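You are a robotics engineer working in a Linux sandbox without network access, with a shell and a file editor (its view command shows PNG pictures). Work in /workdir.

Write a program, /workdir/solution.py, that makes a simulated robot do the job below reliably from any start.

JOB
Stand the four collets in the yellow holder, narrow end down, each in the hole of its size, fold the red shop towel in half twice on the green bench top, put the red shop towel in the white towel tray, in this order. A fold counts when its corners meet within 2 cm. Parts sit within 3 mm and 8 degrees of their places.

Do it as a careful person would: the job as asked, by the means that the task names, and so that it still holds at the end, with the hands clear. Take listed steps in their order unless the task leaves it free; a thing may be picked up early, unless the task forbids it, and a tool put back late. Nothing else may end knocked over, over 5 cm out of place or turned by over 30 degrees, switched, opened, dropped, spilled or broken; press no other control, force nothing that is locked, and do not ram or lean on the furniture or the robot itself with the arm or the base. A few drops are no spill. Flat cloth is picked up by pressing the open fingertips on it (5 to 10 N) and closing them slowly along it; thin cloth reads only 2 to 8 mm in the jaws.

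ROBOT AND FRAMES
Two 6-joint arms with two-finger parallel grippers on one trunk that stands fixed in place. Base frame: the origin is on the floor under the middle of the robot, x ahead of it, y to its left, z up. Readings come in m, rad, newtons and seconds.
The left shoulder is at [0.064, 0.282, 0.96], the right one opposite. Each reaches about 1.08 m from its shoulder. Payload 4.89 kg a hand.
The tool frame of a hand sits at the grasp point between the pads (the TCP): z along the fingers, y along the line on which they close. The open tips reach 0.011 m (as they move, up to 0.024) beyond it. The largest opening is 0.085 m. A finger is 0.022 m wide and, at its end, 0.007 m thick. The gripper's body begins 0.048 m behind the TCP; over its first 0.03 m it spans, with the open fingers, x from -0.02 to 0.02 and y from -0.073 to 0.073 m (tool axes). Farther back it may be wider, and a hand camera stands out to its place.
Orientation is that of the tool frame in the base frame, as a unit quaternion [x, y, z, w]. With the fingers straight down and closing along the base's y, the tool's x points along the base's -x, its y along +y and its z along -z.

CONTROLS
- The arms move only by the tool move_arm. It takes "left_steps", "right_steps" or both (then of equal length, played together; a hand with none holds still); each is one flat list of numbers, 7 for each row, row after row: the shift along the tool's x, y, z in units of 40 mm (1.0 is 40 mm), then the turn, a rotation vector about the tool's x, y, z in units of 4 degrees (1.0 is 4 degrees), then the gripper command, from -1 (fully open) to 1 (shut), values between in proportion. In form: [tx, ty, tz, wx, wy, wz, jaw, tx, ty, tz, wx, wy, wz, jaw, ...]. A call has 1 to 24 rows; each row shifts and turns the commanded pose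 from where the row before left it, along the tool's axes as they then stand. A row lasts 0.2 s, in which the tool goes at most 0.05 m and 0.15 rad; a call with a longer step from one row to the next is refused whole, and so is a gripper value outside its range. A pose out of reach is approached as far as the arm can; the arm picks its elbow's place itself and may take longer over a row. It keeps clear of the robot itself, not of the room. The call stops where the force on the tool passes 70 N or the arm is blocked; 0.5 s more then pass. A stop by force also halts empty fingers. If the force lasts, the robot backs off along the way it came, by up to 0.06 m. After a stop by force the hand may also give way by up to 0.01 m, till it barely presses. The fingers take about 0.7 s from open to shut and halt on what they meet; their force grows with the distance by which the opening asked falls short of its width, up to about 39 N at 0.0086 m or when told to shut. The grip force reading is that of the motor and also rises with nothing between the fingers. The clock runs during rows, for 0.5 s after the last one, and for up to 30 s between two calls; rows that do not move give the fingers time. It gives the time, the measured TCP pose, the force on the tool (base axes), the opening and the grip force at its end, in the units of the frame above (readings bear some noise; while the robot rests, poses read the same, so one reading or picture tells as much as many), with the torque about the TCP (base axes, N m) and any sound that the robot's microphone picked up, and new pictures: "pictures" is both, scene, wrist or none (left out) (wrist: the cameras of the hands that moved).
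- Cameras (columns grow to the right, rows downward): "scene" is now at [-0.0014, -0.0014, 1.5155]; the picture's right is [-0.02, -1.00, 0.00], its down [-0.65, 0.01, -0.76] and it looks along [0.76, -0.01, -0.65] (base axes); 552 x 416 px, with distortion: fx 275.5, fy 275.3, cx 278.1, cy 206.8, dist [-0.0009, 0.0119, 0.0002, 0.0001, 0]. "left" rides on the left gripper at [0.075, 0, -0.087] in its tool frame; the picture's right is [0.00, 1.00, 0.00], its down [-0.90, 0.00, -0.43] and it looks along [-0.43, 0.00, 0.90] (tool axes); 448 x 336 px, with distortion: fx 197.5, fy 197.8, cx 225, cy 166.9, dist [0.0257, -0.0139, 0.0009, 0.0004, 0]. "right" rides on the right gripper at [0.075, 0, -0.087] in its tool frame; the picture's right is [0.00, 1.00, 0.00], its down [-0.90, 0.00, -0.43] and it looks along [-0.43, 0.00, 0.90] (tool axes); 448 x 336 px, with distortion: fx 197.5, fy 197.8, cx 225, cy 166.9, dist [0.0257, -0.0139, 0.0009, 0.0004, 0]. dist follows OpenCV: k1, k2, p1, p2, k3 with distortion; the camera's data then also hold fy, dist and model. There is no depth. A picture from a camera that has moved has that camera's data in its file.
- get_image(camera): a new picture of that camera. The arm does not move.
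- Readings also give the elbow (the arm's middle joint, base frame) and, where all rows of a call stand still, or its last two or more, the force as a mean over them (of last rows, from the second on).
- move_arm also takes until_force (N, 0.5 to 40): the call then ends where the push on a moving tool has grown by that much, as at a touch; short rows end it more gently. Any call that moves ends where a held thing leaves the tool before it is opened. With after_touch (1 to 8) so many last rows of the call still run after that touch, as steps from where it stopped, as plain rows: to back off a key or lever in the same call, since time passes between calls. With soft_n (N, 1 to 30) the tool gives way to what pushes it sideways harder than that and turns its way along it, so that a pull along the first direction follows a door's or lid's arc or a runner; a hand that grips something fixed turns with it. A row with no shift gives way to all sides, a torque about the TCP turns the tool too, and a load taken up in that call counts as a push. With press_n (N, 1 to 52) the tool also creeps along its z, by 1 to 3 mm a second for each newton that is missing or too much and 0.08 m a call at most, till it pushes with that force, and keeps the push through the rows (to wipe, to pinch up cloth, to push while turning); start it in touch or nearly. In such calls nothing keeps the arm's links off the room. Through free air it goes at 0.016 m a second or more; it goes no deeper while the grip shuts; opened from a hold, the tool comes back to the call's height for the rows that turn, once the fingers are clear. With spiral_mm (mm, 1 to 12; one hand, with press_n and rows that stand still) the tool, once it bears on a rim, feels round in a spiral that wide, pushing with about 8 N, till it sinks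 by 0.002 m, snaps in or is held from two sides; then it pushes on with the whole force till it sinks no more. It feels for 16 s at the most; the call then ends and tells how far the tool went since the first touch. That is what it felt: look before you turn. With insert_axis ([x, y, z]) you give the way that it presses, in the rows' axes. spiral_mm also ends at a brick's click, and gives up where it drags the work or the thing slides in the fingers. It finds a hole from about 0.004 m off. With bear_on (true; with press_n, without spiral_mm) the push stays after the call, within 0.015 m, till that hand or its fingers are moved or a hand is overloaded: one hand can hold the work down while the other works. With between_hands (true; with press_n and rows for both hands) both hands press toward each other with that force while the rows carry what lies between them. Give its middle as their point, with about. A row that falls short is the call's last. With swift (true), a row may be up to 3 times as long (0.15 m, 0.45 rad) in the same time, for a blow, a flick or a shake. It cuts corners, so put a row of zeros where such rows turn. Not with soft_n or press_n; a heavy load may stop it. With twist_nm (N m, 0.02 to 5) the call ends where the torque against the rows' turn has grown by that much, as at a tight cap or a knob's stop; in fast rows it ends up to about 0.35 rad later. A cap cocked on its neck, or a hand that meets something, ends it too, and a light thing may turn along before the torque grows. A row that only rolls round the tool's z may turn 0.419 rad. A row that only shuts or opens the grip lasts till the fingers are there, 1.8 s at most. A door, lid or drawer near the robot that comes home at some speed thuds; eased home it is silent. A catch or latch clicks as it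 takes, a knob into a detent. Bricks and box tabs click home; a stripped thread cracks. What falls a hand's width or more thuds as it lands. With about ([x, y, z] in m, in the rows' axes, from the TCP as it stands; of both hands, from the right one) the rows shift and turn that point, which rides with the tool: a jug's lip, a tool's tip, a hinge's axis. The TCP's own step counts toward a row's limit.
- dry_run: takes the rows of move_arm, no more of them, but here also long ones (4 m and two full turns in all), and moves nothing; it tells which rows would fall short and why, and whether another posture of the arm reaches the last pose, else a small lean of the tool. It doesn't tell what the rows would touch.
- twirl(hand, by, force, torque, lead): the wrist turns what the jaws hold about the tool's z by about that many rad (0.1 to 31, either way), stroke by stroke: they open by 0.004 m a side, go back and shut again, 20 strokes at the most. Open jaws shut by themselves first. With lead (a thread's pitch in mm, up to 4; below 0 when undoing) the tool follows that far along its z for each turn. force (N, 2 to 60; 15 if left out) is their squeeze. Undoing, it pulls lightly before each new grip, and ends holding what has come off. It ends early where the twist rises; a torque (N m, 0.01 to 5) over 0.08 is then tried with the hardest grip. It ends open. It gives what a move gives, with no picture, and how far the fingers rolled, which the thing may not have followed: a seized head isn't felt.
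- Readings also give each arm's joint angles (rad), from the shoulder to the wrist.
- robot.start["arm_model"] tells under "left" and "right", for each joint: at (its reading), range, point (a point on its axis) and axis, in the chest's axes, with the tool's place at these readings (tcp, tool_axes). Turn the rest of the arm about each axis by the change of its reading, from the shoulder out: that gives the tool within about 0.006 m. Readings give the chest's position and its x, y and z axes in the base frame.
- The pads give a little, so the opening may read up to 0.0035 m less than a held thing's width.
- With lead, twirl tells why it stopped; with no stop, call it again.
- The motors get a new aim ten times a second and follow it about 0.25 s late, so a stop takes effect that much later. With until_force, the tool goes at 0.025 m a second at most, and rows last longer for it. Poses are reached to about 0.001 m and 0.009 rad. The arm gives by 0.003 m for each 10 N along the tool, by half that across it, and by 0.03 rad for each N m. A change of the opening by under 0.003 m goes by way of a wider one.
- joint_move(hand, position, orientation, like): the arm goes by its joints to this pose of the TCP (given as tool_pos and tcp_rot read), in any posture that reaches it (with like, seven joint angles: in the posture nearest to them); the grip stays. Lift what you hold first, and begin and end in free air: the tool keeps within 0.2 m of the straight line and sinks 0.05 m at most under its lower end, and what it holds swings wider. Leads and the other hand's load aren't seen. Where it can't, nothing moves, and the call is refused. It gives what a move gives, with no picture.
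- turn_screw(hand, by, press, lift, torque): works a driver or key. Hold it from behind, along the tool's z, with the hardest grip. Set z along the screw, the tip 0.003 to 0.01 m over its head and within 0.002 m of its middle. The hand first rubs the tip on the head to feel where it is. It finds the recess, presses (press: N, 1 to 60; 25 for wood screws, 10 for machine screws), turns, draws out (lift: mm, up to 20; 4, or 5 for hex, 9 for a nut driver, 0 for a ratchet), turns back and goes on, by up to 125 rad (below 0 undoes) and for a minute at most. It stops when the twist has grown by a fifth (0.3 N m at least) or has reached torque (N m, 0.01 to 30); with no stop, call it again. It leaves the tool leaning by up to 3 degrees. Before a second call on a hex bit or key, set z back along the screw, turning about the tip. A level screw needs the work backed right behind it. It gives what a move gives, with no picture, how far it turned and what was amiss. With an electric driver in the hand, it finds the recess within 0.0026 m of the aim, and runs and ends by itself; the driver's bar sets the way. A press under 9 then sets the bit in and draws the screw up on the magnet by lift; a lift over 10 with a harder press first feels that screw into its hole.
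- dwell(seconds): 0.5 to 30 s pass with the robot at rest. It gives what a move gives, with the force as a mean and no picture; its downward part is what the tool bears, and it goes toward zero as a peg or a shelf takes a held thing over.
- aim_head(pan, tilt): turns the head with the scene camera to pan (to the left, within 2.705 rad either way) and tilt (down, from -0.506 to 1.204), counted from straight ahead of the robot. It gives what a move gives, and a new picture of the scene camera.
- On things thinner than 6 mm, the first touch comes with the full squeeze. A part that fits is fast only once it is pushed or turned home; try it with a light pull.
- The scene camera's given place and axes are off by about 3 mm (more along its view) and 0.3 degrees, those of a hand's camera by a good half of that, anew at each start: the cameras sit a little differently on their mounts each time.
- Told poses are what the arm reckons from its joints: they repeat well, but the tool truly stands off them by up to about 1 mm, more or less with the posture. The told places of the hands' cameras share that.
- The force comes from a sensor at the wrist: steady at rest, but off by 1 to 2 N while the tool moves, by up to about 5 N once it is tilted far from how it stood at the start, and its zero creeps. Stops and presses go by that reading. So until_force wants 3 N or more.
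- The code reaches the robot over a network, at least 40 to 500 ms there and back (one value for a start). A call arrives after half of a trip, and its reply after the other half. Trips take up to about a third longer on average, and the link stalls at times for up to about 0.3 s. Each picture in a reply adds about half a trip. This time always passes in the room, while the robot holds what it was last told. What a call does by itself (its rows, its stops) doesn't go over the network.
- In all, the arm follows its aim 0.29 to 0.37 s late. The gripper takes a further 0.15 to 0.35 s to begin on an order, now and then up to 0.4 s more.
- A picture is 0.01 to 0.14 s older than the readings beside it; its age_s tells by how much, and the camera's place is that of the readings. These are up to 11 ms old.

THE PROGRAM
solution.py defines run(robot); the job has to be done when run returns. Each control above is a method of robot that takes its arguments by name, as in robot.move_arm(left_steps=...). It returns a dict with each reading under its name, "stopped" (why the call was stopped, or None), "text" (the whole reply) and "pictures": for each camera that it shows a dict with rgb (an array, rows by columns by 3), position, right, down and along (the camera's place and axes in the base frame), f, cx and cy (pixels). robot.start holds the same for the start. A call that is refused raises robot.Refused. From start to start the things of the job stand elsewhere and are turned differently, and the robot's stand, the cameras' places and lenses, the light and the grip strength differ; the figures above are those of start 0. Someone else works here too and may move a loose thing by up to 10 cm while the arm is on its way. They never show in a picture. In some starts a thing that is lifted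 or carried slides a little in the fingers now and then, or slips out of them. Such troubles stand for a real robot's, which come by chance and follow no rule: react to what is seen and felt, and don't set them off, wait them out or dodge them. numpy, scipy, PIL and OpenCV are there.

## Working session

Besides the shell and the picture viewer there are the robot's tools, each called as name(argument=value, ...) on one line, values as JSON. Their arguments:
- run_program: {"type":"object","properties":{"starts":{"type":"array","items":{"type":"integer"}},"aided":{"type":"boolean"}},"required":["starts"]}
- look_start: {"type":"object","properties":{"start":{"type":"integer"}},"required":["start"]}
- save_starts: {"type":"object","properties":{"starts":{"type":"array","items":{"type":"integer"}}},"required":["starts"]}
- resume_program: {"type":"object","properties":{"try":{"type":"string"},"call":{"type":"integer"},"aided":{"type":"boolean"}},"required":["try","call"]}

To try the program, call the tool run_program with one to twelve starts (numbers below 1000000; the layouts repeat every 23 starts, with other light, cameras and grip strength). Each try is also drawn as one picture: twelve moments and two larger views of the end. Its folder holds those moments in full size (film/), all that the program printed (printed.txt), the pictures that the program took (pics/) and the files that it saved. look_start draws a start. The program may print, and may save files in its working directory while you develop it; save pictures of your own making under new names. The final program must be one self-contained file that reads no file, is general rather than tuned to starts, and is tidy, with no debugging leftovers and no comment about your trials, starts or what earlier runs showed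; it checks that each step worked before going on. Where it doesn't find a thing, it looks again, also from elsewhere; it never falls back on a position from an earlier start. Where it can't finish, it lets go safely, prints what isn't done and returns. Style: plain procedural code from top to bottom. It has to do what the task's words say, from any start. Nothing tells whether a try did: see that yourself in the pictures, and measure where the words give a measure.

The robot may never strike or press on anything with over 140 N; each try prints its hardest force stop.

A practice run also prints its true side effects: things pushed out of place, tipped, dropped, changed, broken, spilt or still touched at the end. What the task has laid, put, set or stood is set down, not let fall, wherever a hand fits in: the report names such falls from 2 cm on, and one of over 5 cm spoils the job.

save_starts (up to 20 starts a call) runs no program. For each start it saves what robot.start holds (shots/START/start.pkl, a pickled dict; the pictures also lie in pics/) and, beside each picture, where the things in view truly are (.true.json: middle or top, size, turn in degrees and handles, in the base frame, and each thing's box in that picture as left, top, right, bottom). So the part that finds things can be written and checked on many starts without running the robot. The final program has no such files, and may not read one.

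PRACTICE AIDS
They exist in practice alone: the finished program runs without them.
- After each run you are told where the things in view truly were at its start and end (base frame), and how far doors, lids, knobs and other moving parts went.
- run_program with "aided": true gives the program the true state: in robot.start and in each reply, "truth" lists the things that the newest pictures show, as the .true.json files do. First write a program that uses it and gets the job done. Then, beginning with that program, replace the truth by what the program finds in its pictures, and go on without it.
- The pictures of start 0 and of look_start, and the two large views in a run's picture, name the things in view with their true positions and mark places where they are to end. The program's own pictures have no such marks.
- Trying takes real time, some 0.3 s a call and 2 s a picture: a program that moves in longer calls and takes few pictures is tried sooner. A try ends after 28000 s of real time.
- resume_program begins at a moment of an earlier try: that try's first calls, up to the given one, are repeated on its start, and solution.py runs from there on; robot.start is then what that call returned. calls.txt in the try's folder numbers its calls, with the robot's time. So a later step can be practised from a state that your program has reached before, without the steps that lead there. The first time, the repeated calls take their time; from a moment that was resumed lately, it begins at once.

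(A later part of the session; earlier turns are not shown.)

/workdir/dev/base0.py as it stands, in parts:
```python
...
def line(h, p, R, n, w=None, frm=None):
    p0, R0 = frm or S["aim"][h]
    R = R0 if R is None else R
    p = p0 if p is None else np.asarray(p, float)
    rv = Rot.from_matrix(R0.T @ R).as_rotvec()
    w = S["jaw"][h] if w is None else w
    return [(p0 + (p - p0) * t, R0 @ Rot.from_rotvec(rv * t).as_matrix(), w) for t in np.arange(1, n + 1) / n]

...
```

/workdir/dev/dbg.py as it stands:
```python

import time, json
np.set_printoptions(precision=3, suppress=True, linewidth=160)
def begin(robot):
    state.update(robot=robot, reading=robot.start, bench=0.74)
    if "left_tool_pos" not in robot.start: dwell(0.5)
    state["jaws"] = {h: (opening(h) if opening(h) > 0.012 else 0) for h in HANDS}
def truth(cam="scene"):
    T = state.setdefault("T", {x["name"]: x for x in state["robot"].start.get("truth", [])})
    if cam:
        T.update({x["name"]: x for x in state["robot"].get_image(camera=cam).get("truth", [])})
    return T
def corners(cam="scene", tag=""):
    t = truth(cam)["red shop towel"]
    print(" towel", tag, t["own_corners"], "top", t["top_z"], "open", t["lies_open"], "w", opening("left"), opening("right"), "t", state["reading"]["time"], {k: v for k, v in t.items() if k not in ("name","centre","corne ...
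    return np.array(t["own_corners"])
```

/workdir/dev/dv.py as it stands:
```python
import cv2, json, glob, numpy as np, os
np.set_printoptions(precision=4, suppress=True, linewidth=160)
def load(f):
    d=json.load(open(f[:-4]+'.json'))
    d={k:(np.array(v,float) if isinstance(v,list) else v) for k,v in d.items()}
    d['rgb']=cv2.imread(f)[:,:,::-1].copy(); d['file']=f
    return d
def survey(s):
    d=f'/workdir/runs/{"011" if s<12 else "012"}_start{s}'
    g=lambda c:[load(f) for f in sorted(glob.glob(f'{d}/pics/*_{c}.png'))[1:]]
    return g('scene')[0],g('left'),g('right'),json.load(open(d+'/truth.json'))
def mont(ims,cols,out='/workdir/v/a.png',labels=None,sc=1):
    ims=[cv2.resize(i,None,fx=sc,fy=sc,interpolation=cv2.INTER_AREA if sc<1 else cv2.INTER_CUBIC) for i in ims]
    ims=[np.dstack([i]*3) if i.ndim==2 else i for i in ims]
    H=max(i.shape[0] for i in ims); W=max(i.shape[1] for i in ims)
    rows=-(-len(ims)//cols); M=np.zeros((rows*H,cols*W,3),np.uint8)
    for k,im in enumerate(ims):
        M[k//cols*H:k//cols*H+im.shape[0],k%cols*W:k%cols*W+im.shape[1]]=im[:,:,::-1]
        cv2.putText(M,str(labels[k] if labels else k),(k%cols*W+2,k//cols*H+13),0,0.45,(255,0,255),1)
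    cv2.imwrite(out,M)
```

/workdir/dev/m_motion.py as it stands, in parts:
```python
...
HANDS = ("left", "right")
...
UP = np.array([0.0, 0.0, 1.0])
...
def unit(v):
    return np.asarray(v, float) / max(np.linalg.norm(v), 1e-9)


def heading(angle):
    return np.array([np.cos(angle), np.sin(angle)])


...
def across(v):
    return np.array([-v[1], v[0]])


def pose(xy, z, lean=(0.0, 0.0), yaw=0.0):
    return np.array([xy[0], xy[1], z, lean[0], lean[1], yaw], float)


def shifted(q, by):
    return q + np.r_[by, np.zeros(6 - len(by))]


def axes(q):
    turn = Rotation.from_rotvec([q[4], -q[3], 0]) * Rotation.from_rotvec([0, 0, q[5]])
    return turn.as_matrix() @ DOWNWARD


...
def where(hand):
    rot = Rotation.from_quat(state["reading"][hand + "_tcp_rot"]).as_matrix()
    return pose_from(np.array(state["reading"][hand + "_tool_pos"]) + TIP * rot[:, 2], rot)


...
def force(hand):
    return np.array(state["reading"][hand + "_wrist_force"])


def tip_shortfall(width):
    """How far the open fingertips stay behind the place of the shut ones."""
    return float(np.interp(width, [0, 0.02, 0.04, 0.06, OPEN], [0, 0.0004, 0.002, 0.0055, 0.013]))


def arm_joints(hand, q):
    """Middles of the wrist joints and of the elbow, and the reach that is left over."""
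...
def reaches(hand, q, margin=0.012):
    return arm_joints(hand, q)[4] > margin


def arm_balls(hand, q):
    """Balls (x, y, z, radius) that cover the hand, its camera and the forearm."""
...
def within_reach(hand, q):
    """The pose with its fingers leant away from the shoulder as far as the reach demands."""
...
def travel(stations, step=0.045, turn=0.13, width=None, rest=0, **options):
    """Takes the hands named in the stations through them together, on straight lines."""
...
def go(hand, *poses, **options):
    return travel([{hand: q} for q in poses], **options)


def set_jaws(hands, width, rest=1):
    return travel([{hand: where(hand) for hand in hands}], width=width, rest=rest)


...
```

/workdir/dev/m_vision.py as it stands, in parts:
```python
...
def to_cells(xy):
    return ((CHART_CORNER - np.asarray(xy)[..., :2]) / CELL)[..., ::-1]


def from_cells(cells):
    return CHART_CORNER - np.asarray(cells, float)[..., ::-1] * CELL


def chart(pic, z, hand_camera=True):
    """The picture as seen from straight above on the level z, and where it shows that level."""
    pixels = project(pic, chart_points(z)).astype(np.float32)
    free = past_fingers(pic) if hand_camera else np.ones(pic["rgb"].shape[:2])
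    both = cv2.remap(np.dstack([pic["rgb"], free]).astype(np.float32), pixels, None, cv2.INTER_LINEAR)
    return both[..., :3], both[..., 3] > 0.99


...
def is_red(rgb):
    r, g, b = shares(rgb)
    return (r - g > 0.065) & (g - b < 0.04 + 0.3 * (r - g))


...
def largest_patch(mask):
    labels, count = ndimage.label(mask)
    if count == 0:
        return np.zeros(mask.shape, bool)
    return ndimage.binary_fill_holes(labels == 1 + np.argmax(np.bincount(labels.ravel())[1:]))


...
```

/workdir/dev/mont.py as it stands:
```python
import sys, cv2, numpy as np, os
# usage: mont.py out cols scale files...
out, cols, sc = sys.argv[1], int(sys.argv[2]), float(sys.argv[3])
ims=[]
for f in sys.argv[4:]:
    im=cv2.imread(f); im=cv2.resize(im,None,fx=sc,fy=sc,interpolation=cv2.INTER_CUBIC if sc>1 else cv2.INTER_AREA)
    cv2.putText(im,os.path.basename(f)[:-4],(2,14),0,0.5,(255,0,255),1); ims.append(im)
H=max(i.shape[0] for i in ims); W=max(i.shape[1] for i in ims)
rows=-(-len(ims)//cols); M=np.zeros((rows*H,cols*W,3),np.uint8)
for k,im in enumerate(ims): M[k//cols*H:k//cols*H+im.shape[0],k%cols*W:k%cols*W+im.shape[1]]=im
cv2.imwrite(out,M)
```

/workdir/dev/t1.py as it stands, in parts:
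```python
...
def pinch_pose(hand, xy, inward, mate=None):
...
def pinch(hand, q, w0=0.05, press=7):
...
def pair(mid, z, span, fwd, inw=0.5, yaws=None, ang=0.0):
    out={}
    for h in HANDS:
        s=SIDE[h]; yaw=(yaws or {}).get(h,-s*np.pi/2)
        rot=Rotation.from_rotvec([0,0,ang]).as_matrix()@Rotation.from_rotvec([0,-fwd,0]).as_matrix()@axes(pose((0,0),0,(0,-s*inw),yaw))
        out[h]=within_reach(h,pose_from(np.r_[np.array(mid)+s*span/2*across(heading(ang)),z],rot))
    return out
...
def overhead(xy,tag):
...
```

View /workdir/v/a.png

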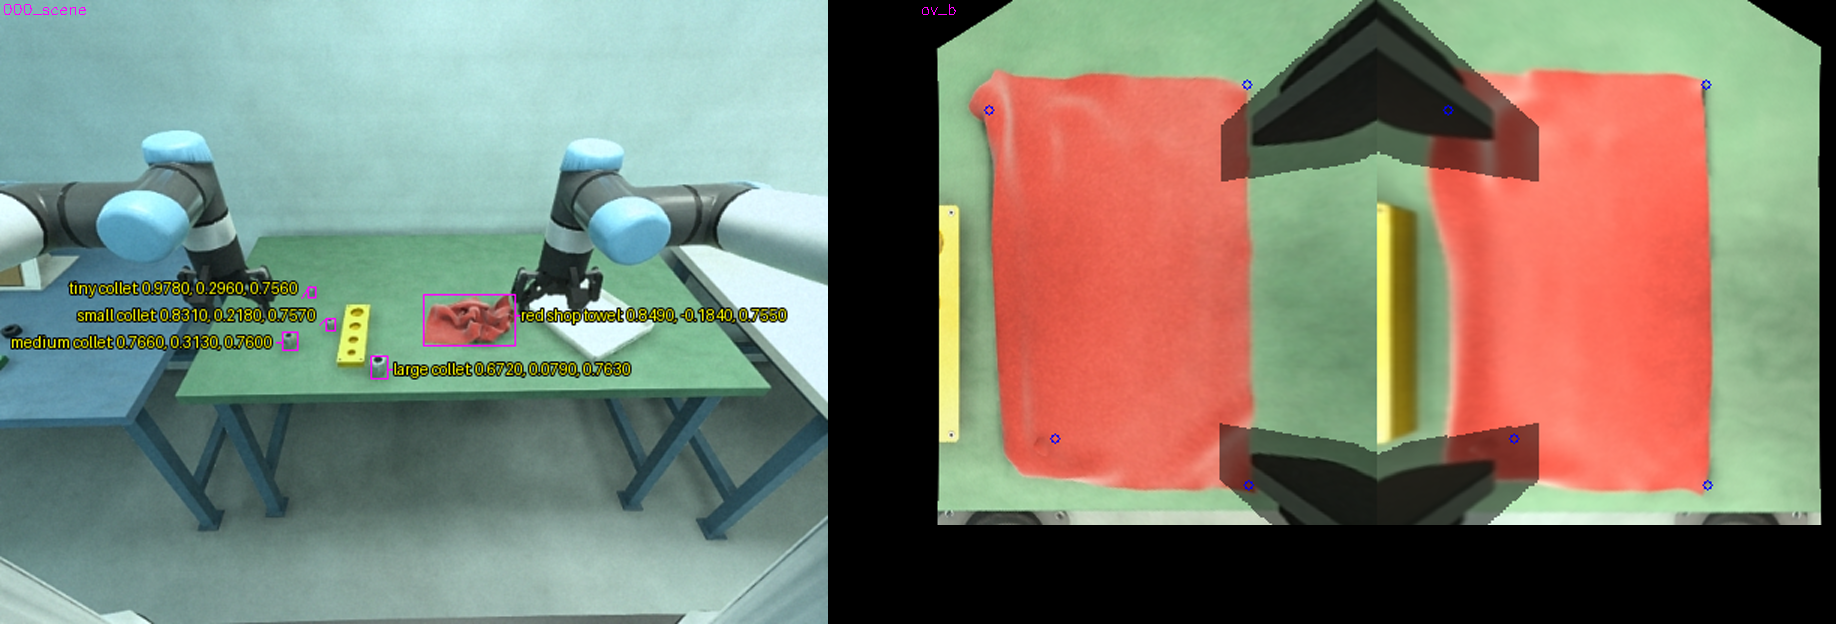

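```bash
cd /workdir; tail -5 runs/016_start13/calls.txt | cut -c1-200
cat >> dev/t1.py <<'EOF'
def touch(hand, q, width=0.0):
    low = shifted(q, axes(q)[:,2]*tip_shortfall(width)*UP)
    go(hand, shifted(low,0.06*UP), shifted(low,0.014*UP), width=width)
    go(hand, shifted(low,-0.01*UP), step=0.002, until_force=4)
    return where(hand)
def down_axis(q): return [float(v) for v in axes(q).T@-UP]
def rub(hand, to, press=4, step=0.01, **kw):
    q=where(hand); e=q.copy(); e[:2]=to
    r=go(hand, e, step=step, press_n=press, insert_axis=down_axis(q), **kw)
    print("rub",hand,where(hand)[:3],force(hand),r)
def lift(hand,h=0.06):
    go(hand, shifted(where(hand),h*UP), step=0.02)
EOF
cat > dev/e10.py <<'EOF'
def run(robot):
    begin(robot); B=0.74; y0=-0.02
    go("right", pose((0.75,-0.3),B+0.2,(0,0),1.57))
    q=touch("left", pose((0.675,0.092),B,(0,0),-1.57)); print(q, force("left"))
    rub("left",(0.70,0.03),press=5, pictures="both")
    corners("left")
    lift("left")
    overhead((0.82,y0),"a")
EOF
cat dev/m_motion.py dev/m_vision.py dev/dbg.py dev/t1.py dev/e10.py > solution.py
```

```text
61 182.0 s move_arm
62 186.4 s move_arm
63 189.8 s move_arm
64 192.7 s move_arm
65 195.1 s move_arm
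```

resume_program(try="runs/016_start13", call=65, aided=true)

```text
start 13: the program ran to its end; ended at 211 s after 7 calls; force stops 0; side effects: none; picture: runs/017_start13/film.png
truly, at the start (base frame, m): large collet middle [0.932, 0.243, 0.763], turned -145.0 degrees; medium collet middle [0.801, 0.274, 0.76], turned -90.0 degrees; small collet middle [0.796, 0.355, 0.757], turned -126.0 degrees; tiny collet middle [0.711, 0.323, 0.756], turned 5.0 degrees; red shop towel middle [0.952, -0.097, 0.758], its own corners [[0.932, -0.147, 0.741], [1.036, -0.187, 0.776], [1.064, -0.088, 0.741], [0.845, 0.009, 0.741]], 31% lying open; green bench top top [0.97, -0.1, 0.74], turned -90.0 degrees; white towel tray top [0.819, -0.473, 0.744], turned -117.0 degrees
truly, at the end (base frame, m): large collet middle [0.932, 0.243, 0.763], turned -145.0 degrees; medium collet middle [0.801, 0.274, 0.76], turned -90.0 degrees; small collet middle [0.796, 0.355, 0.757], turned -126.0 degrees; tiny collet middle [0.711, 0.323, 0.756], turned 5.0 degrees; red shop towel middle [0.847, 0.004, 0.743], its own corners [[0.687, 0.03, 0.753], [0.652, -0.14, 0.752], [1.052, -0.117, 0.741], [1.008, 0.143, 0.741]], 82% lying open; green bench top top [0.97, -0.1, 0.74], turned -90.0 degrees; white towel tray top [0.819, -0.473, 0.744], turned -117.0 degrees; white towel tray middle [0.819, -0.473, 0.755], turned -117.0 degrees
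[ 0.675  0.092  0.745 -0.003  0.006 -1.565] [ 0.5 -0.5  2.2]
rub left [0.7   0.03  0.744] [-0.2  1.4  4.9] None
 towel  [[0.707, 0.013, 0.742], [0.652, -0.138, 0.752], [1.052, -0.117, 0.741], [1.008, 0.143, 0.741]] top 0.765 open 0.8 w 0.0 0.0851 t 205.4 
 over a [[0.687, 0.03, 0.753], [0.652, -0.14, 0.752], [1.052, -0.117, 0.741], [1.008, 0.143, 0.741]] 0.76 0.82
```

```bash
cd /workdir; d=$(ls -d runs/* | tail -1); ls $d/pics | tail; python3 dev/mont.py v/a.png 2 1.2 $d/ov_a.png $(ls $d/pics/*left.png | tail -2 | head -1)
```

```text
100_left.json
100_left.png
100_scene.json
100_scene.png
101_left.json
101_left.png
103_left.json
103_left.png
103_right.json
103_right.png
```

View /workdir/v/a.png

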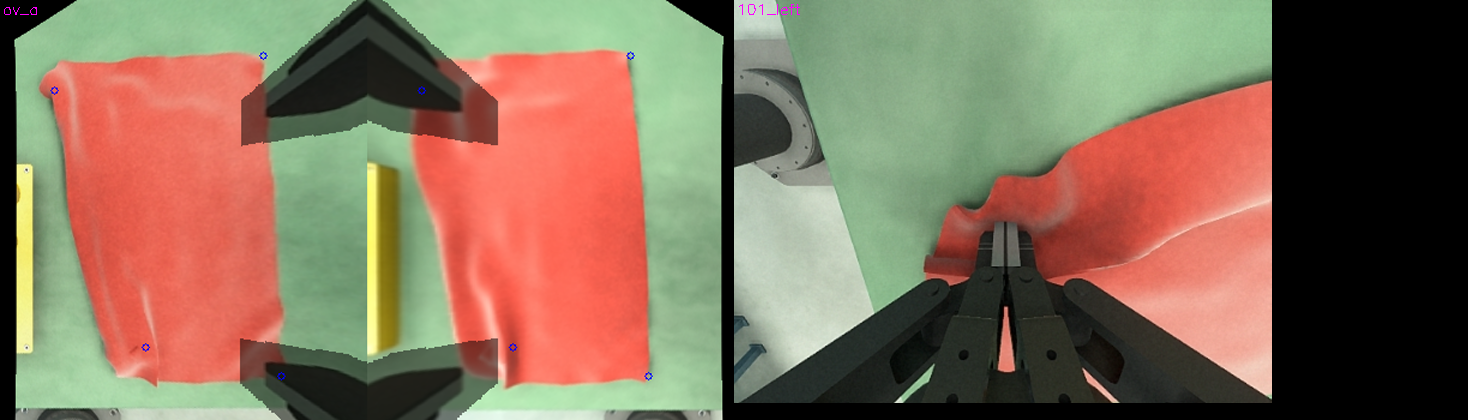

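```bash
cd /workdir; cat > dev/e10.py <<'EOF'
def run(robot):
    begin(robot); B=0.74; y0=-0.02
    go("right", pose((0.70,-0.35),B+0.2,(0,0),1.57))
    go("left", pose((0.68,0.06),B+0.04,(0,0),-1.57), pictures="wrist", rest=1)
    go("left", pose((0.68,0.08),B+0.03,(0.6,0),0), pictures="wrist", rest=1)
    go("left", pose((0.66,-0.11),B+0.04,(0.6,0),0), pictures="wrist", rest=1)
    go("left", pose((0.8,0.05),B+0.1,(0,0),-1.57), within_reach("left",pose((1.01,0.12),B+0.04,(0,0),-1.57)), pictures="wrist", rest=1)
    go("left", pose((0.85,0.08),B+0.1,(0,0),0))
    q=touch("left", pose((0.85,0.06),B,(0,0),0)); print(q, force("left"))
    rub("left",(0.85,-0.04),press=5, pictures="both")
    corners("left")
    lift("left")
    overhead((0.82,y0-0.04),"a")
EOF
cat dev/m_motion.py dev/m_vision.py dev/dbg.py dev/t1.py dev/e10.py > solution.py
```

```text
(no output)
```

resume_program(try="runs/016_start13", call=65, aided=true)

```text
start 13: the program ran to its end; ended at 233 s after 12 calls; force stops 0; side effects: none; picture: runs/018_start13/film.png
truly, at the start (base frame, m): large collet middle [0.932, 0.243, 0.763], turned -145.0 degrees; medium collet middle [0.801, 0.274, 0.76], turned -90.0 degrees; small collet middle [0.796, 0.355, 0.757], turned -126.0 degrees; tiny collet middle [0.711, 0.323, 0.756], turned 5.0 degrees; red shop towel middle [0.952, -0.097, 0.758], its own corners [[0.932, -0.147, 0.741], [1.036, -0.187, 0.776], [1.064, -0.088, 0.741], [0.845, 0.009, 0.741]], 31% lying open; green bench top top [0.97, -0.1, 0.74], turned -90.0 degrees; white towel tray top [0.819, -0.473, 0.744], turned -117.0 degrees
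truly, at the end (base frame, m): large collet middle [0.932, 0.243, 0.763], turned -145.0 degrees; medium collet middle [0.801, 0.274, 0.76], turned -90.0 degrees; small collet middle [0.796, 0.355, 0.757], turned -126.0 degrees; tiny collet middle [0.711, 0.323, 0.756], turned 5.0 degrees; red shop towel middle [0.842, -0.027, 0.746], its own corners [[0.698, 0.058, 0.741], [0.634, -0.118, 0.752], [1.036, -0.151, 0.741], [0.975, 0.09, 0.741]], 69% lying open; green bench top top [0.97, -0.1, 0.74], turned -90.0 degrees; white towel tray top [0.819, -0.473, 0.744], turned -117.0 degrees; white towel tray middle [0.819, -0.473, 0.755], turned -117.0 degrees
[ 0.85   0.06   0.741 -0.     0.004  0.004] [-0.2  0.3  0.5]
rub left [ 0.85  -0.04   0.741] [-0.8  1.5  5.5] None
 towel  [[0.698, 0.058, 0.741], [0.634, -0.118, 0.752], [1.036, -0.151, 0.741], [0.975, 0.09, 0.741]] top 0.777 open 0.69 w 0.0 0.0851 t 225.8 
 over a [[0.698, 0.058, 0.741], [0.634, -0.118, 0.752], [1.036, -0.151, 0.741], [0.975, 0.09, 0.741]] 0.776 0.69
```

```bash
cd /workdir; d=$(ls -d runs/* | tail -1); python3 dev/mont.py v/a.png 3 1.1 $(ls $d/pics/*left.png | tail -7 | head -5) $d/ov_a.png
```

```text
(no output)
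```

View /workdir/v/a.png

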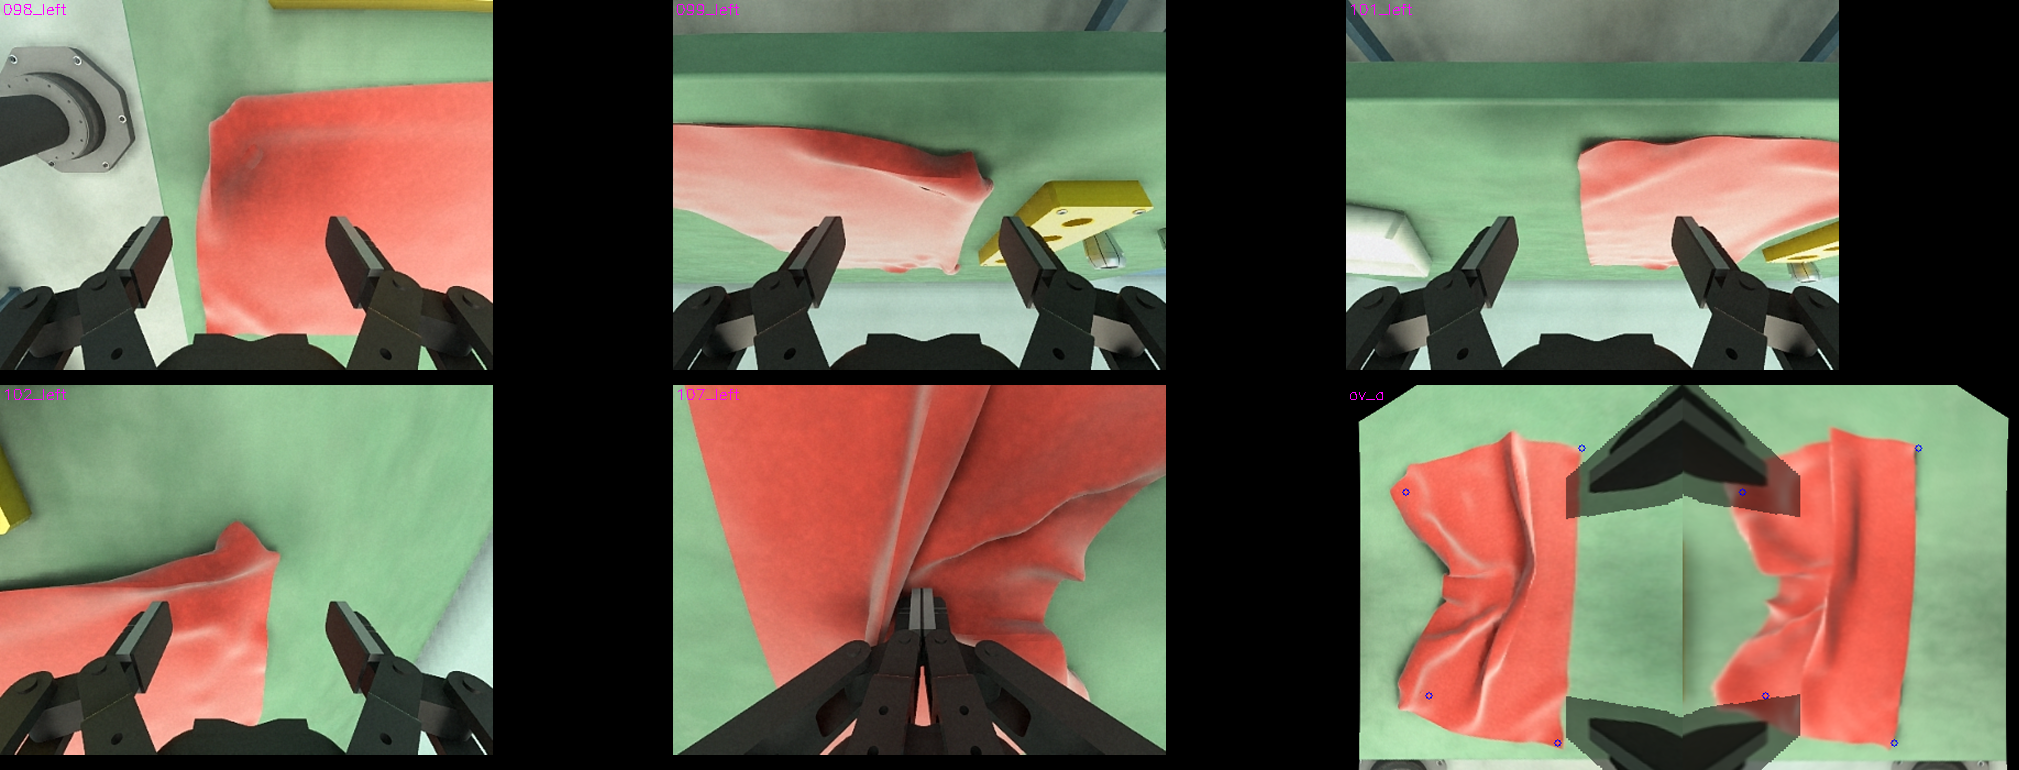

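```bash
cd /workdir; cat > dev/e10.py <<'EOF'
def run(robot):
    begin(robot); B=0.74; y0=-0.02
    C=corners("left")
    go("right",shifted(where("right"),[0,-0.1,0]))
    d=unit([1,0]); pinch("left",pinch_pose("left",np.array([0.636,0.02]),d),w0=0.035)
    d=unit([1,1]); pinch("right",pinch_pose("right",C[1][:2]+0.006*d,d,where("left")),w0=0.035)
    travel([{h:shifted(where(h),0.05*UP) for h in HANDS}],step=0.02)
    span=0.13; y1=y0-0.05
    travel([pair((0.72,y1),B+0.25,span,0.0,0.5),pair((0.72,y1),B+0.43,span,0.0,0.5),pair((0.55,y1),B+0.43,span,0.0,0.5)],step=0.03)
    corners()
    travel([pair((0.55,y1),B+0.05,span,0.0,0.5)],step=0.04)
    corners()
    travel([pair((0.8,y1),B+0.04,span,0.0,0.5),pair((1.05,y1),B+0.02,span,0.0,0.5)],step=0.025)
    set_jaws(HANDS,0.025)
    travel([pair((1.0,y1),B+0.08,span+0.08,0.0,0.6)],step=0.02)
    overhead((0.82,y0),"a")
EOF
cat dev/m_motion.py dev/m_vision.py dev/dbg.py dev/t1.py dev/e10.py > solution.py
```

```text
(no output)
```

resume_program(try="runs/016_start13", call=65, aided=true)

```text
start 13: the program ran to its end; ended at 244 s after 17 calls; force stops 0; side effects: none; picture: runs/019_start13/film.png
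truly, at the start (base frame, m): large collet middle [0.932, 0.243, 0.763], turned -145.0 degrees; medium collet middle [0.801, 0.274, 0.76], turned -90.0 degrees; small collet middle [0.796, 0.355, 0.757], turned -126.0 degrees; tiny collet middle [0.711, 0.323, 0.756], turned 5.0 degrees; red shop towel middle [0.952, -0.097, 0.758], its own corners [[0.932, -0.147, 0.741], [1.036, -0.187, 0.776], [1.064, -0.088, 0.741], [0.845, 0.009, 0.741]], 31% lying open; green bench top top [0.97, -0.1, 0.74], turned -90.0 degrees; white towel tray top [0.819, -0.473, 0.744], turned -117.0 degrees
truly, at the end (base frame, m): large collet middle [0.932, 0.243, 0.763], turned -145.0 degrees; medium collet middle [1.025, 0.394, 0.755], turned -29.0 degrees; small collet middle [0.796, 0.355, 0.757], turned -126.0 degrees; tiny collet middle [0.711, 0.323, 0.756], turned 5.0 degrees; red shop towel middle [0.755, -0.14, 0.739], its own corners [[0.755, -0.125, 0.743], [1.009, -0.129, 0.741], [0.669, -0.352, 0.746], [0.583, -0.116, 0.655]], 74% lying open; green bench top top [0.97, -0.1, 0.74], turned -90.0 degrees; white towel tray top [0.819, -0.473, 0.744], turned -117.0 degrees; white towel tray middle [0.819, -0.473, 0.755], turned -117.0 degrees
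 towel  [[0.683, 0.075, 0.746], [0.636, -0.119, 0.752], [1.037, -0.118, 0.741], [1.012, 0.141, 0.741]] top 0.763 open 0.85 w 0.0851 0.0851 t 195.1 
pinch left [ 0.636  0.02   0.74   0.    -0.    -1.571] [0.637 0.019 0.741] [0.3 0.9 7.7] 0.0 21.2
pinch right [ 0.64  -0.115  0.74  -0.     0.     2.356] [ 0.642 -0.113  0.741] [1.6 2.  7.9] 0.002 26.0
 towel  [[0.551, -0.125, 0.944], [0.552, -0.14, 1.192], [0.46, -0.155, 0.795], [0.654, -0.078, 0.741]] top 1.192 open 0.17 w 0.0 0.0016 t 226.4 
 towel  [[0.554, -0.135, 0.565], [0.55, -0.142, 0.812], [0.474, -0.158, 0.412], [0.59, -0.099, 0.327]] top 0.812 open 0.16 w 0.0 0.0016 t 230.0 
 over a [[0.755, -0.125, 0.743], [1.009, -0.129, 0.741], [0.669, -0.352, 0.746], [0.583, -0.116, 0.655]] 0.771 0.74
```

```bash
cd /workdir; d=$(ls -d runs/* | tail -1); python3 dev/mont.py v/a.png 3 1.1 $(ls -v $d/pics/*scene.png | tail -2) $d/ov_a.png; tail -1 $d/calls.txt
```

```text
82 243.3 s move_arm
```

View /workdir/v/a.png

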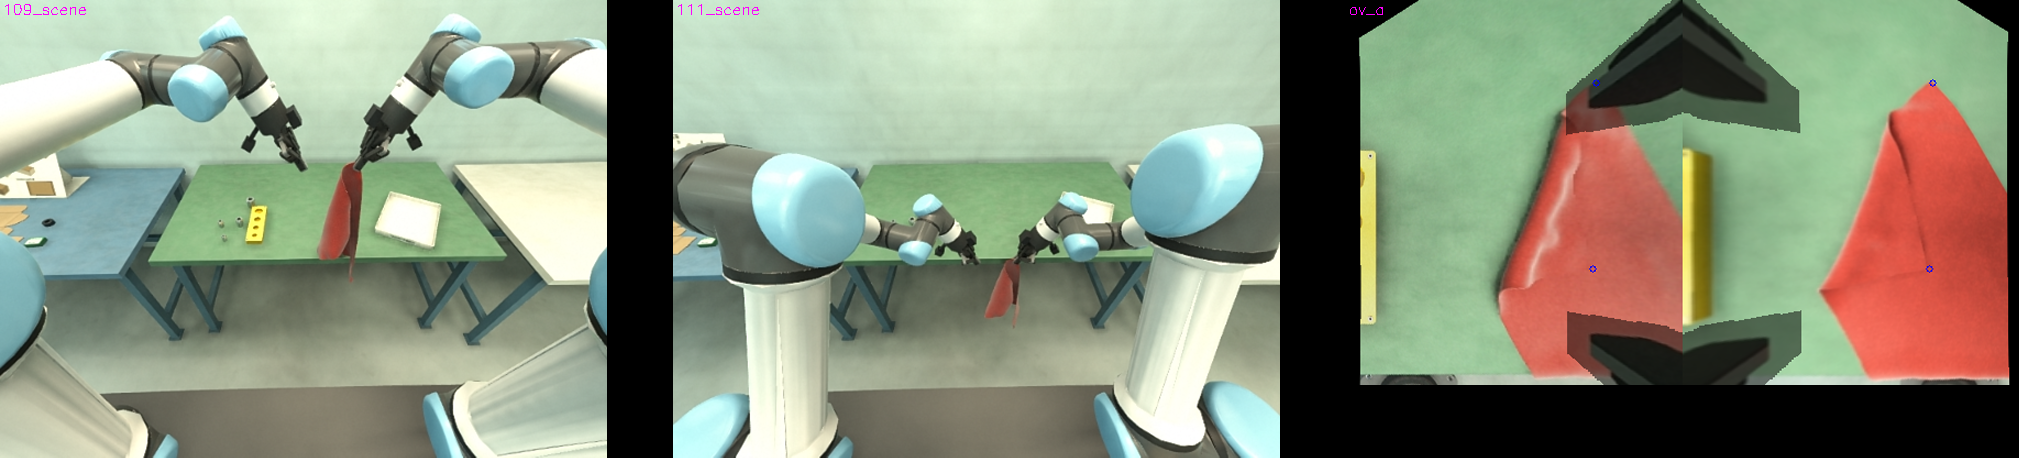

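View /workdir/runs/019_start13/film.png

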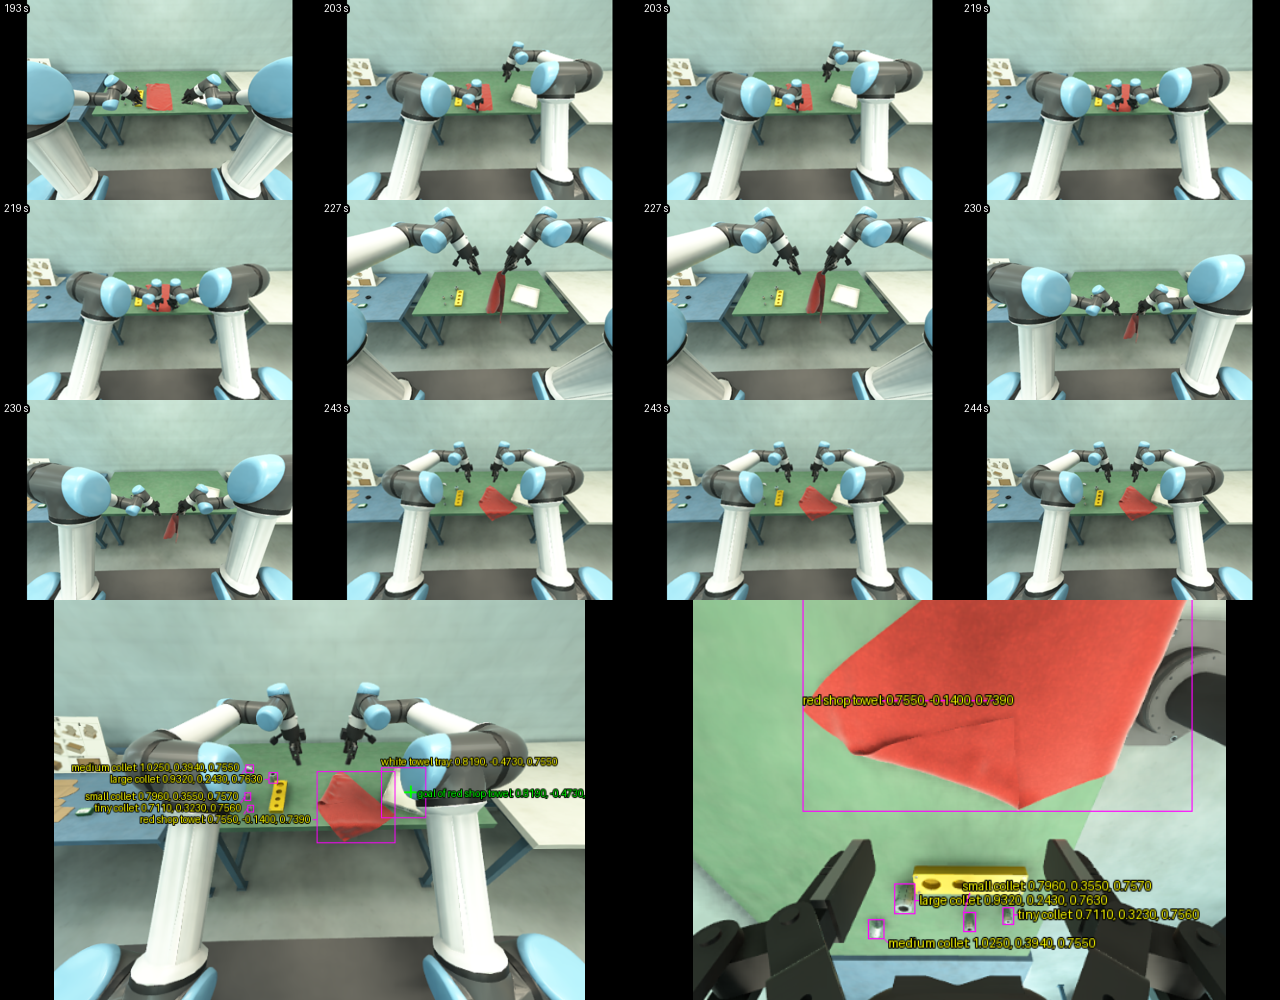

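```bash
cd /workdir; cat dev/m_motion.py dev/m_vision.py dev/dbg.py dev/t1.py > /tmp/lib.py; cat > /tmp/a.py <<'EOF'
exec(open('/tmp/lib.py').read())
B=.74;span=.13;y1=-.07
a=pair((0.8,y1),B+0.04,span,0.0,0.5)["left"]; b=pair((1.05,y1),B+0.02,span,0.0,0.5)["left"]
for q in np.linspace(a,b,5):
    bl=arm_balls("left",q); k=np.argsort(bl[:,2]-bl[:,3])[:4]
    print(q, [(int(i),np.round(bl[i,:2],2).tolist(),round(bl[i,2]-bl[i,3]-B,3)) for i in k], arm_joints("left",q)[4])
# best reach by lean
for y in (0.2,0.1,0.05,0,-0.1,-0.2):
  out=[]
  for L in (0,0.3,0.5,0.7,0.9):
    best=(0,0)
    for ang in np.arange(-1.6,1.0,0.1):
        x=0.5
        while reaches("left",pose((x,y),B+0.02,L*heading(ang))): x+=0.005
        best=max(best,(round(x,3),round(ang,1)))
    out.append(best)
  print(y,[(float(a),float(b)) for a,b in out])
EOF
python3 /tmp/a.py
```

```text
[ 0.8   -0.005  0.78   0.    -0.5   -1.571] [(0, [0.8, 0.0], np.float64(0.033)), (3, [0.8, 0.12], np.float64(0.07)), (1, [0.84, 0.03], np.float64(0.075)), (2, [0.76, 0.03], np.float64(0.075))] 0.1288428496823214
[ 0.863 -0.005  0.775  0.287 -0.588 -1.571] [(0, [0.86, 0.01], np.float64(0.026)), (3, [0.84, 0.12], np.float64(0.05)), (2, [0.81, 0.04], np.float64(0.054)), (1, [0.87, 0.04], np.float64(0.073))] 0.1360203231067142
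[ 0.925 -0.005  0.77   0.573 -0.677 -1.571] [(0, [0.91, 0.01], np.float64(0.018)), (3, [0.88, 0.12], np.float64(0.023)), (2, [0.86, 0.04], np.float64(0.028)), (1, [0.91, 0.05], np.float64(0.063))] 0.11622046923049123
[ 0.988 -0.005  0.765  0.86  -0.765 -1.571] [(9, [0.77, 0.23], np.float64(-0.01)), (10, [0.78, 0.3], np.float64(-0.01)), (8, [0.76, 0.16], np.float64(-0.01)), (3, [0.93, 0.12], np.float64(-0.009))] 0.06316911640774103
[ 1.05  -0.005  0.76   1.147 -0.853 -1.571] [(9, [0.83, 0.22], np.float64(-0.096)), (10, [0.85, 0.29], np.float64(-0.096)), (8, [0.82, 0.15], np.float64(-0.096)), (11, [0.78, 0.3], np.float64(-0.075))] -0.02147643656600995
0.2 [(0.95, 0.9), (1.025, 0.0), (1.07, -0.1), (1.1, -0.1), (1.12, -0.2)]
0.1 [(0.915, 0.9), (1.0, -0.3), (1.04, -0.1), (1.075, -0.2), (1.09, -0.2)]
0.05 [(0.895, 0.9), (0.98, -0.2), (1.025, -0.3), (1.055, -0.2), (1.075, -0.3)]
0 [(0.87, 0.9), (0.96, -0.4), (1.005, -0.4), (1.035, -0.3), (1.055, -0.3)]
-0.1 [(0.81, 0.9), (0.905, -0.5), (0.95, -0.4), (0.985, -0.4), (1.005, -0.4)]
-0.2 [(0.73, 0.9), (0.835, -0.7), (0.885, -0.5), (0.925, -0.6), (0.945, -0.6)]
```

```bash
cd /workdir; python3 - <<'EOF'
import pickle
d=pickle.load(open('shots/0/start.pkl','rb'))
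for j in d['arm_model']['left']: print(j if isinstance(d['arm_model']['left'],list) else (j,d['arm_model']['left'][j]))
EOF
cat > /tmp/a.py <<'EOF'
import sys; sys.path.insert(0,'/workdir/dev')
from dv import *
exec(open('/tmp/lib.py').read())
ims=[]
for s in range(0,23):
    sc,L,R,T=survey(s)
    im,ok=chart(R[0],0.741)
    m=largest_patch(is_red(cv2.GaussianBlur(im,(0,0),1))&ok)
    c=np.argwhere(m).mean(0).astype(int)
    im=im.astype(np.uint8).copy()
    cv2.drawContours(im,cv2.findContours(m.astype(np.uint8),0,1)[0],-1,(0,0,255),1)
    ims.append(im[c[0]-120:c[0]+120,c[1]-120:c[1]+120])
mont(ims,8)
EOF
python3 /tmp/a.py
```

```text
('at', [-0.03089, 0.0185, 0.0, 1.81392, 1.83364, 1.5708, -0.03124])
('range', [[-2.96706, 2.96706], [-1.65806, 1.95477], [0.0, 0.0], [0.03491, 2.86234], [-1.15192, 4.76475], [-2.96706, 2.96706], [-3.05433, 3.05433]])
('point', [[0.06, 0.42, 0.0], [0.0643, 0.2821, 0.0], [0.0643, 0.2821, 0.0], [0.0681, 0.4132, 0.4249], [0.4466, 0.425, 0.3235], [0.4505, 0.298, 0.3235], [0.5506, 0.3011, 0.2236]])
('axis', [[0.0, 0.0, -1.0], [-0.031, 0.9995, 0.0], [0.0, 0.0, 0.0], [-0.031, 0.9995, 0.0], [0.031, -0.9995, 0.0], [0.9995, 0.031, 0.001], [-0.001, 0.0, 1.0]])
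('slides', [False, False, False, False, False, False, False])
('tcp', [0.5507, 0.3011, 0.0815])
('tool_axes', [[-1.0, 0.0002, -0.001], [0.0002, 1.0, 0.0], [0.001, 0.0, -1.0]])
```

View /workdir/v/a.png

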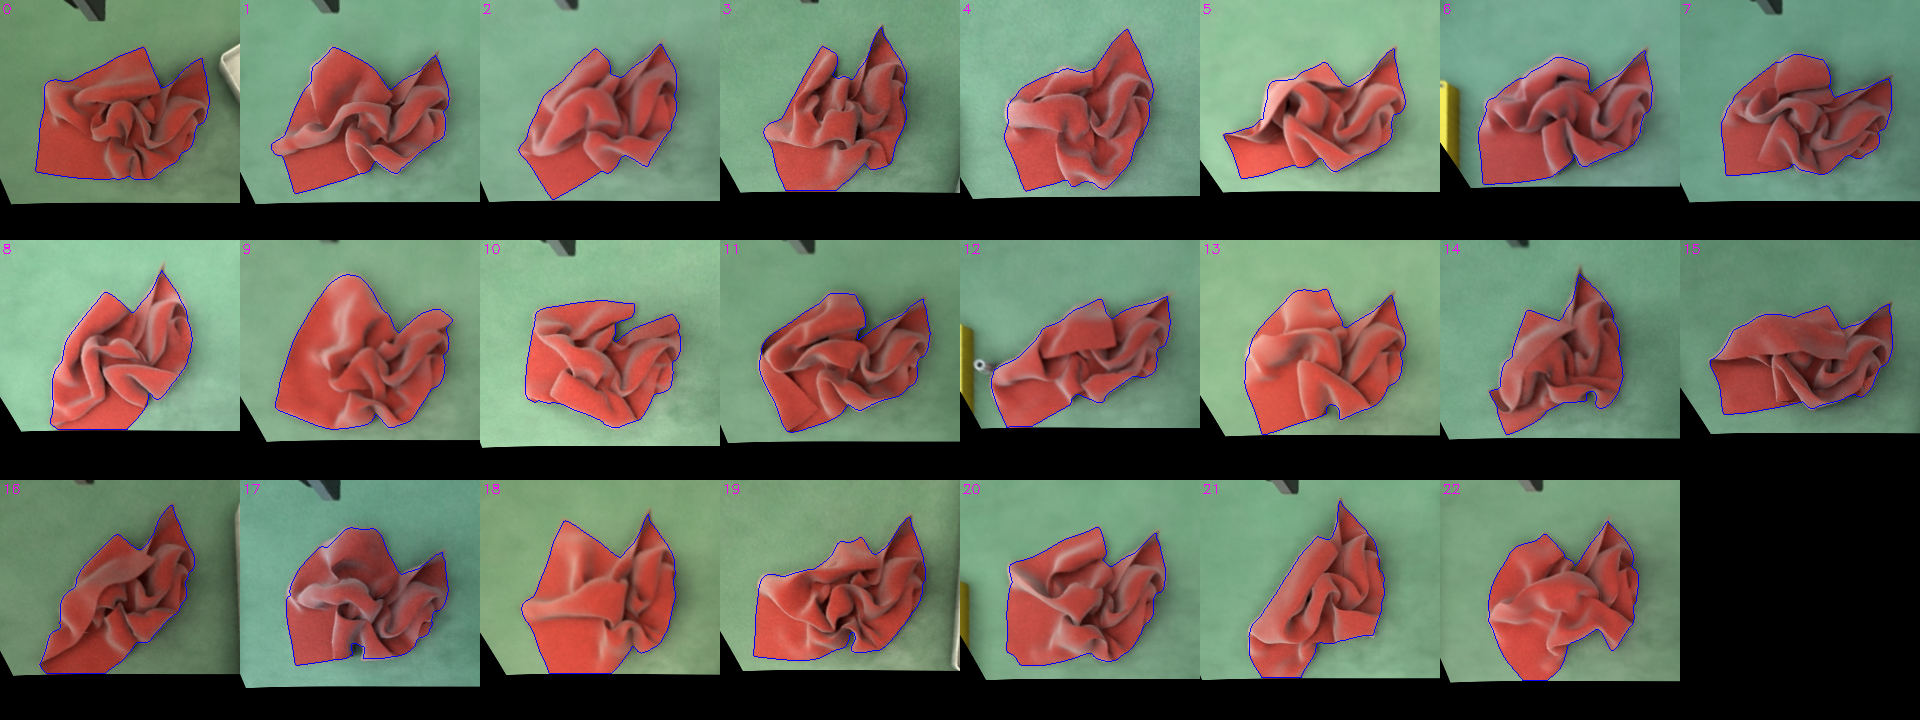

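```bash
cd /workdir; cat > dev/m_outline.py <<'EOF'

# ---------------------------------------------------------------- the towel's outline

def outline_of(mask):
    """The patch's rim, anticlockwise from above, as points one millimetre apart."""
    fine = cv2.resize(cv2.GaussianBlur(mask.astype(np.float32), (0, 0), 0.7), None, fx=3, fy=3) > 0.42
    rim = max(cv2.findContours(fine.astype(np.uint8), cv2.RETR_EXTERNAL, cv2.CHAIN_APPROX_NONE)[0], key=len)
    rim = ndimage.gaussian_filter1d(from_cells((rim[:, 0] - 1) / 3), 2, axis=0, mode="wrap")
    if cv2.contourArea(rim.astype(np.float32), oriented=True) < 0:
        rim = rim[::-1]
    run = np.r_[0, np.cumsum(np.linalg.norm(np.diff(rim, axis=0), axis=1))]
    marks = np.arange(0, run[-1], 0.001)
    return np.stack([np.interp(marks, run, rim[:, k]) for k in (0, 1)], -1)


def line_through(points):
    """Middle, direction (first to last) and scatter of the best line through the points."""
    middle = points.mean(0)
    _, spread, ways = np.linalg.svd(points - middle, full_matrices=False)
    return middle, ways[0] * np.sign(ways[0] @ (points[-1] - points[0])), spread[1] / np.sqrt(len(points))


def corner_at(rim, index, arm=45):
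    (a, u, rough_a), (b, v, rough_b) = (line_through(rim.take(index + way * np.arange(6, arm), 0, mode="wrap"))
                                         for way in (1, -1))
    inward = unit(u + v)
    near = rim.take(index + np.arange(-12, 13), 0, mode="wrap")
    meet = a + u * (across(v) @ (b - a)) / (across(v) @ u + 1e-9)
    blunt = np.min((near - meet) @ inward)
    return {"index": index, "tip": meet + inward * (blunt - 0.002), "inward": inward, "blunt": abs(blunt),
            "angle": np.arccos(np.clip(u @ v, -1, 1)), "rough": rough_a + rough_b}


def corners_of(rim, arm=45):
    """The sharp outward bends of the rim, each with a doubt that is low for a flat square corner."""
    ahead, behind = np.roll(rim, -25, 0) - rim, np.roll(rim, 25, 0) - rim
    angle = np.arctan2(ahead[:, 0] * behind[:, 1] - ahead[:, 1] * behind[:, 0], (ahead * behind).sum(1)) % (2 * np.pi)
    peaks = np.flatnonzero((angle == ndimage.minimum_filter1d(angle, 51, mode="wrap")) & (angle < 2.5))
    found = [corner_at(rim, index, arm) for index in peaks]
    for corner in found:
        corner["doubt"] = (abs(corner["angle"] - np.pi / 2) / 0.2 + corner["rough"] / 0.001
                           + max(corner["blunt"] - 0.002, 0) / 0.003)
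    return [corner for corner in found if np.linalg.norm(corner["tip"] - rim[corner["index"]]) < 0.02]
EOF
cat > /tmp/a.py <<'EOF'
import sys; sys.path.insert(0,'/workdir/dev')
from dv import *
exec(open('/tmp/lib.py').read()); exec(open('/workdir/dev/m_outline.py').read())
ims=[]
for s in range(0,23):
    sc,L,R,T=survey(s)
    ms=[];oks=[]
    for p in R[:2]:
        im,ok=chart(p,0.741); ms.append(is_red(cv2.GaussianBlur(im,(0,0),1))&ok); oks.append(ok)
    m=largest_patch((ms[0]|~oks[0])&(ms[1]|~oks[1])&(ms[0]|ms[1]))
    c=np.argwhere(m).mean(0).astype(int)
    im=im.astype(np.uint8).copy()
    rim=outline_of(m)
    cv2.polylines(im,[np.round(to_cells(rim)).astype(np.int32)],True,(0,0,255),1)
    for k in corners_of(rim):
        p=tuple(np.round(to_cells(k["tip"])).astype(int).tolist()); cv2.line(im,p,tuple(np.round(to_cells(k["tip"]+0.02*k["inward"])).astype(int).tolist()),(255,255,255),1)
        cv2.putText(im,"%.1f"%k["doubt"],p,0,0.4,(0,0,0),1)
    ims.append(im[c[0]-120:c[0]+120,c[1]-120:c[1]+120])
mont(ims,8)
EOF
python3 /tmp/a.py
```

```text
(no output)
```

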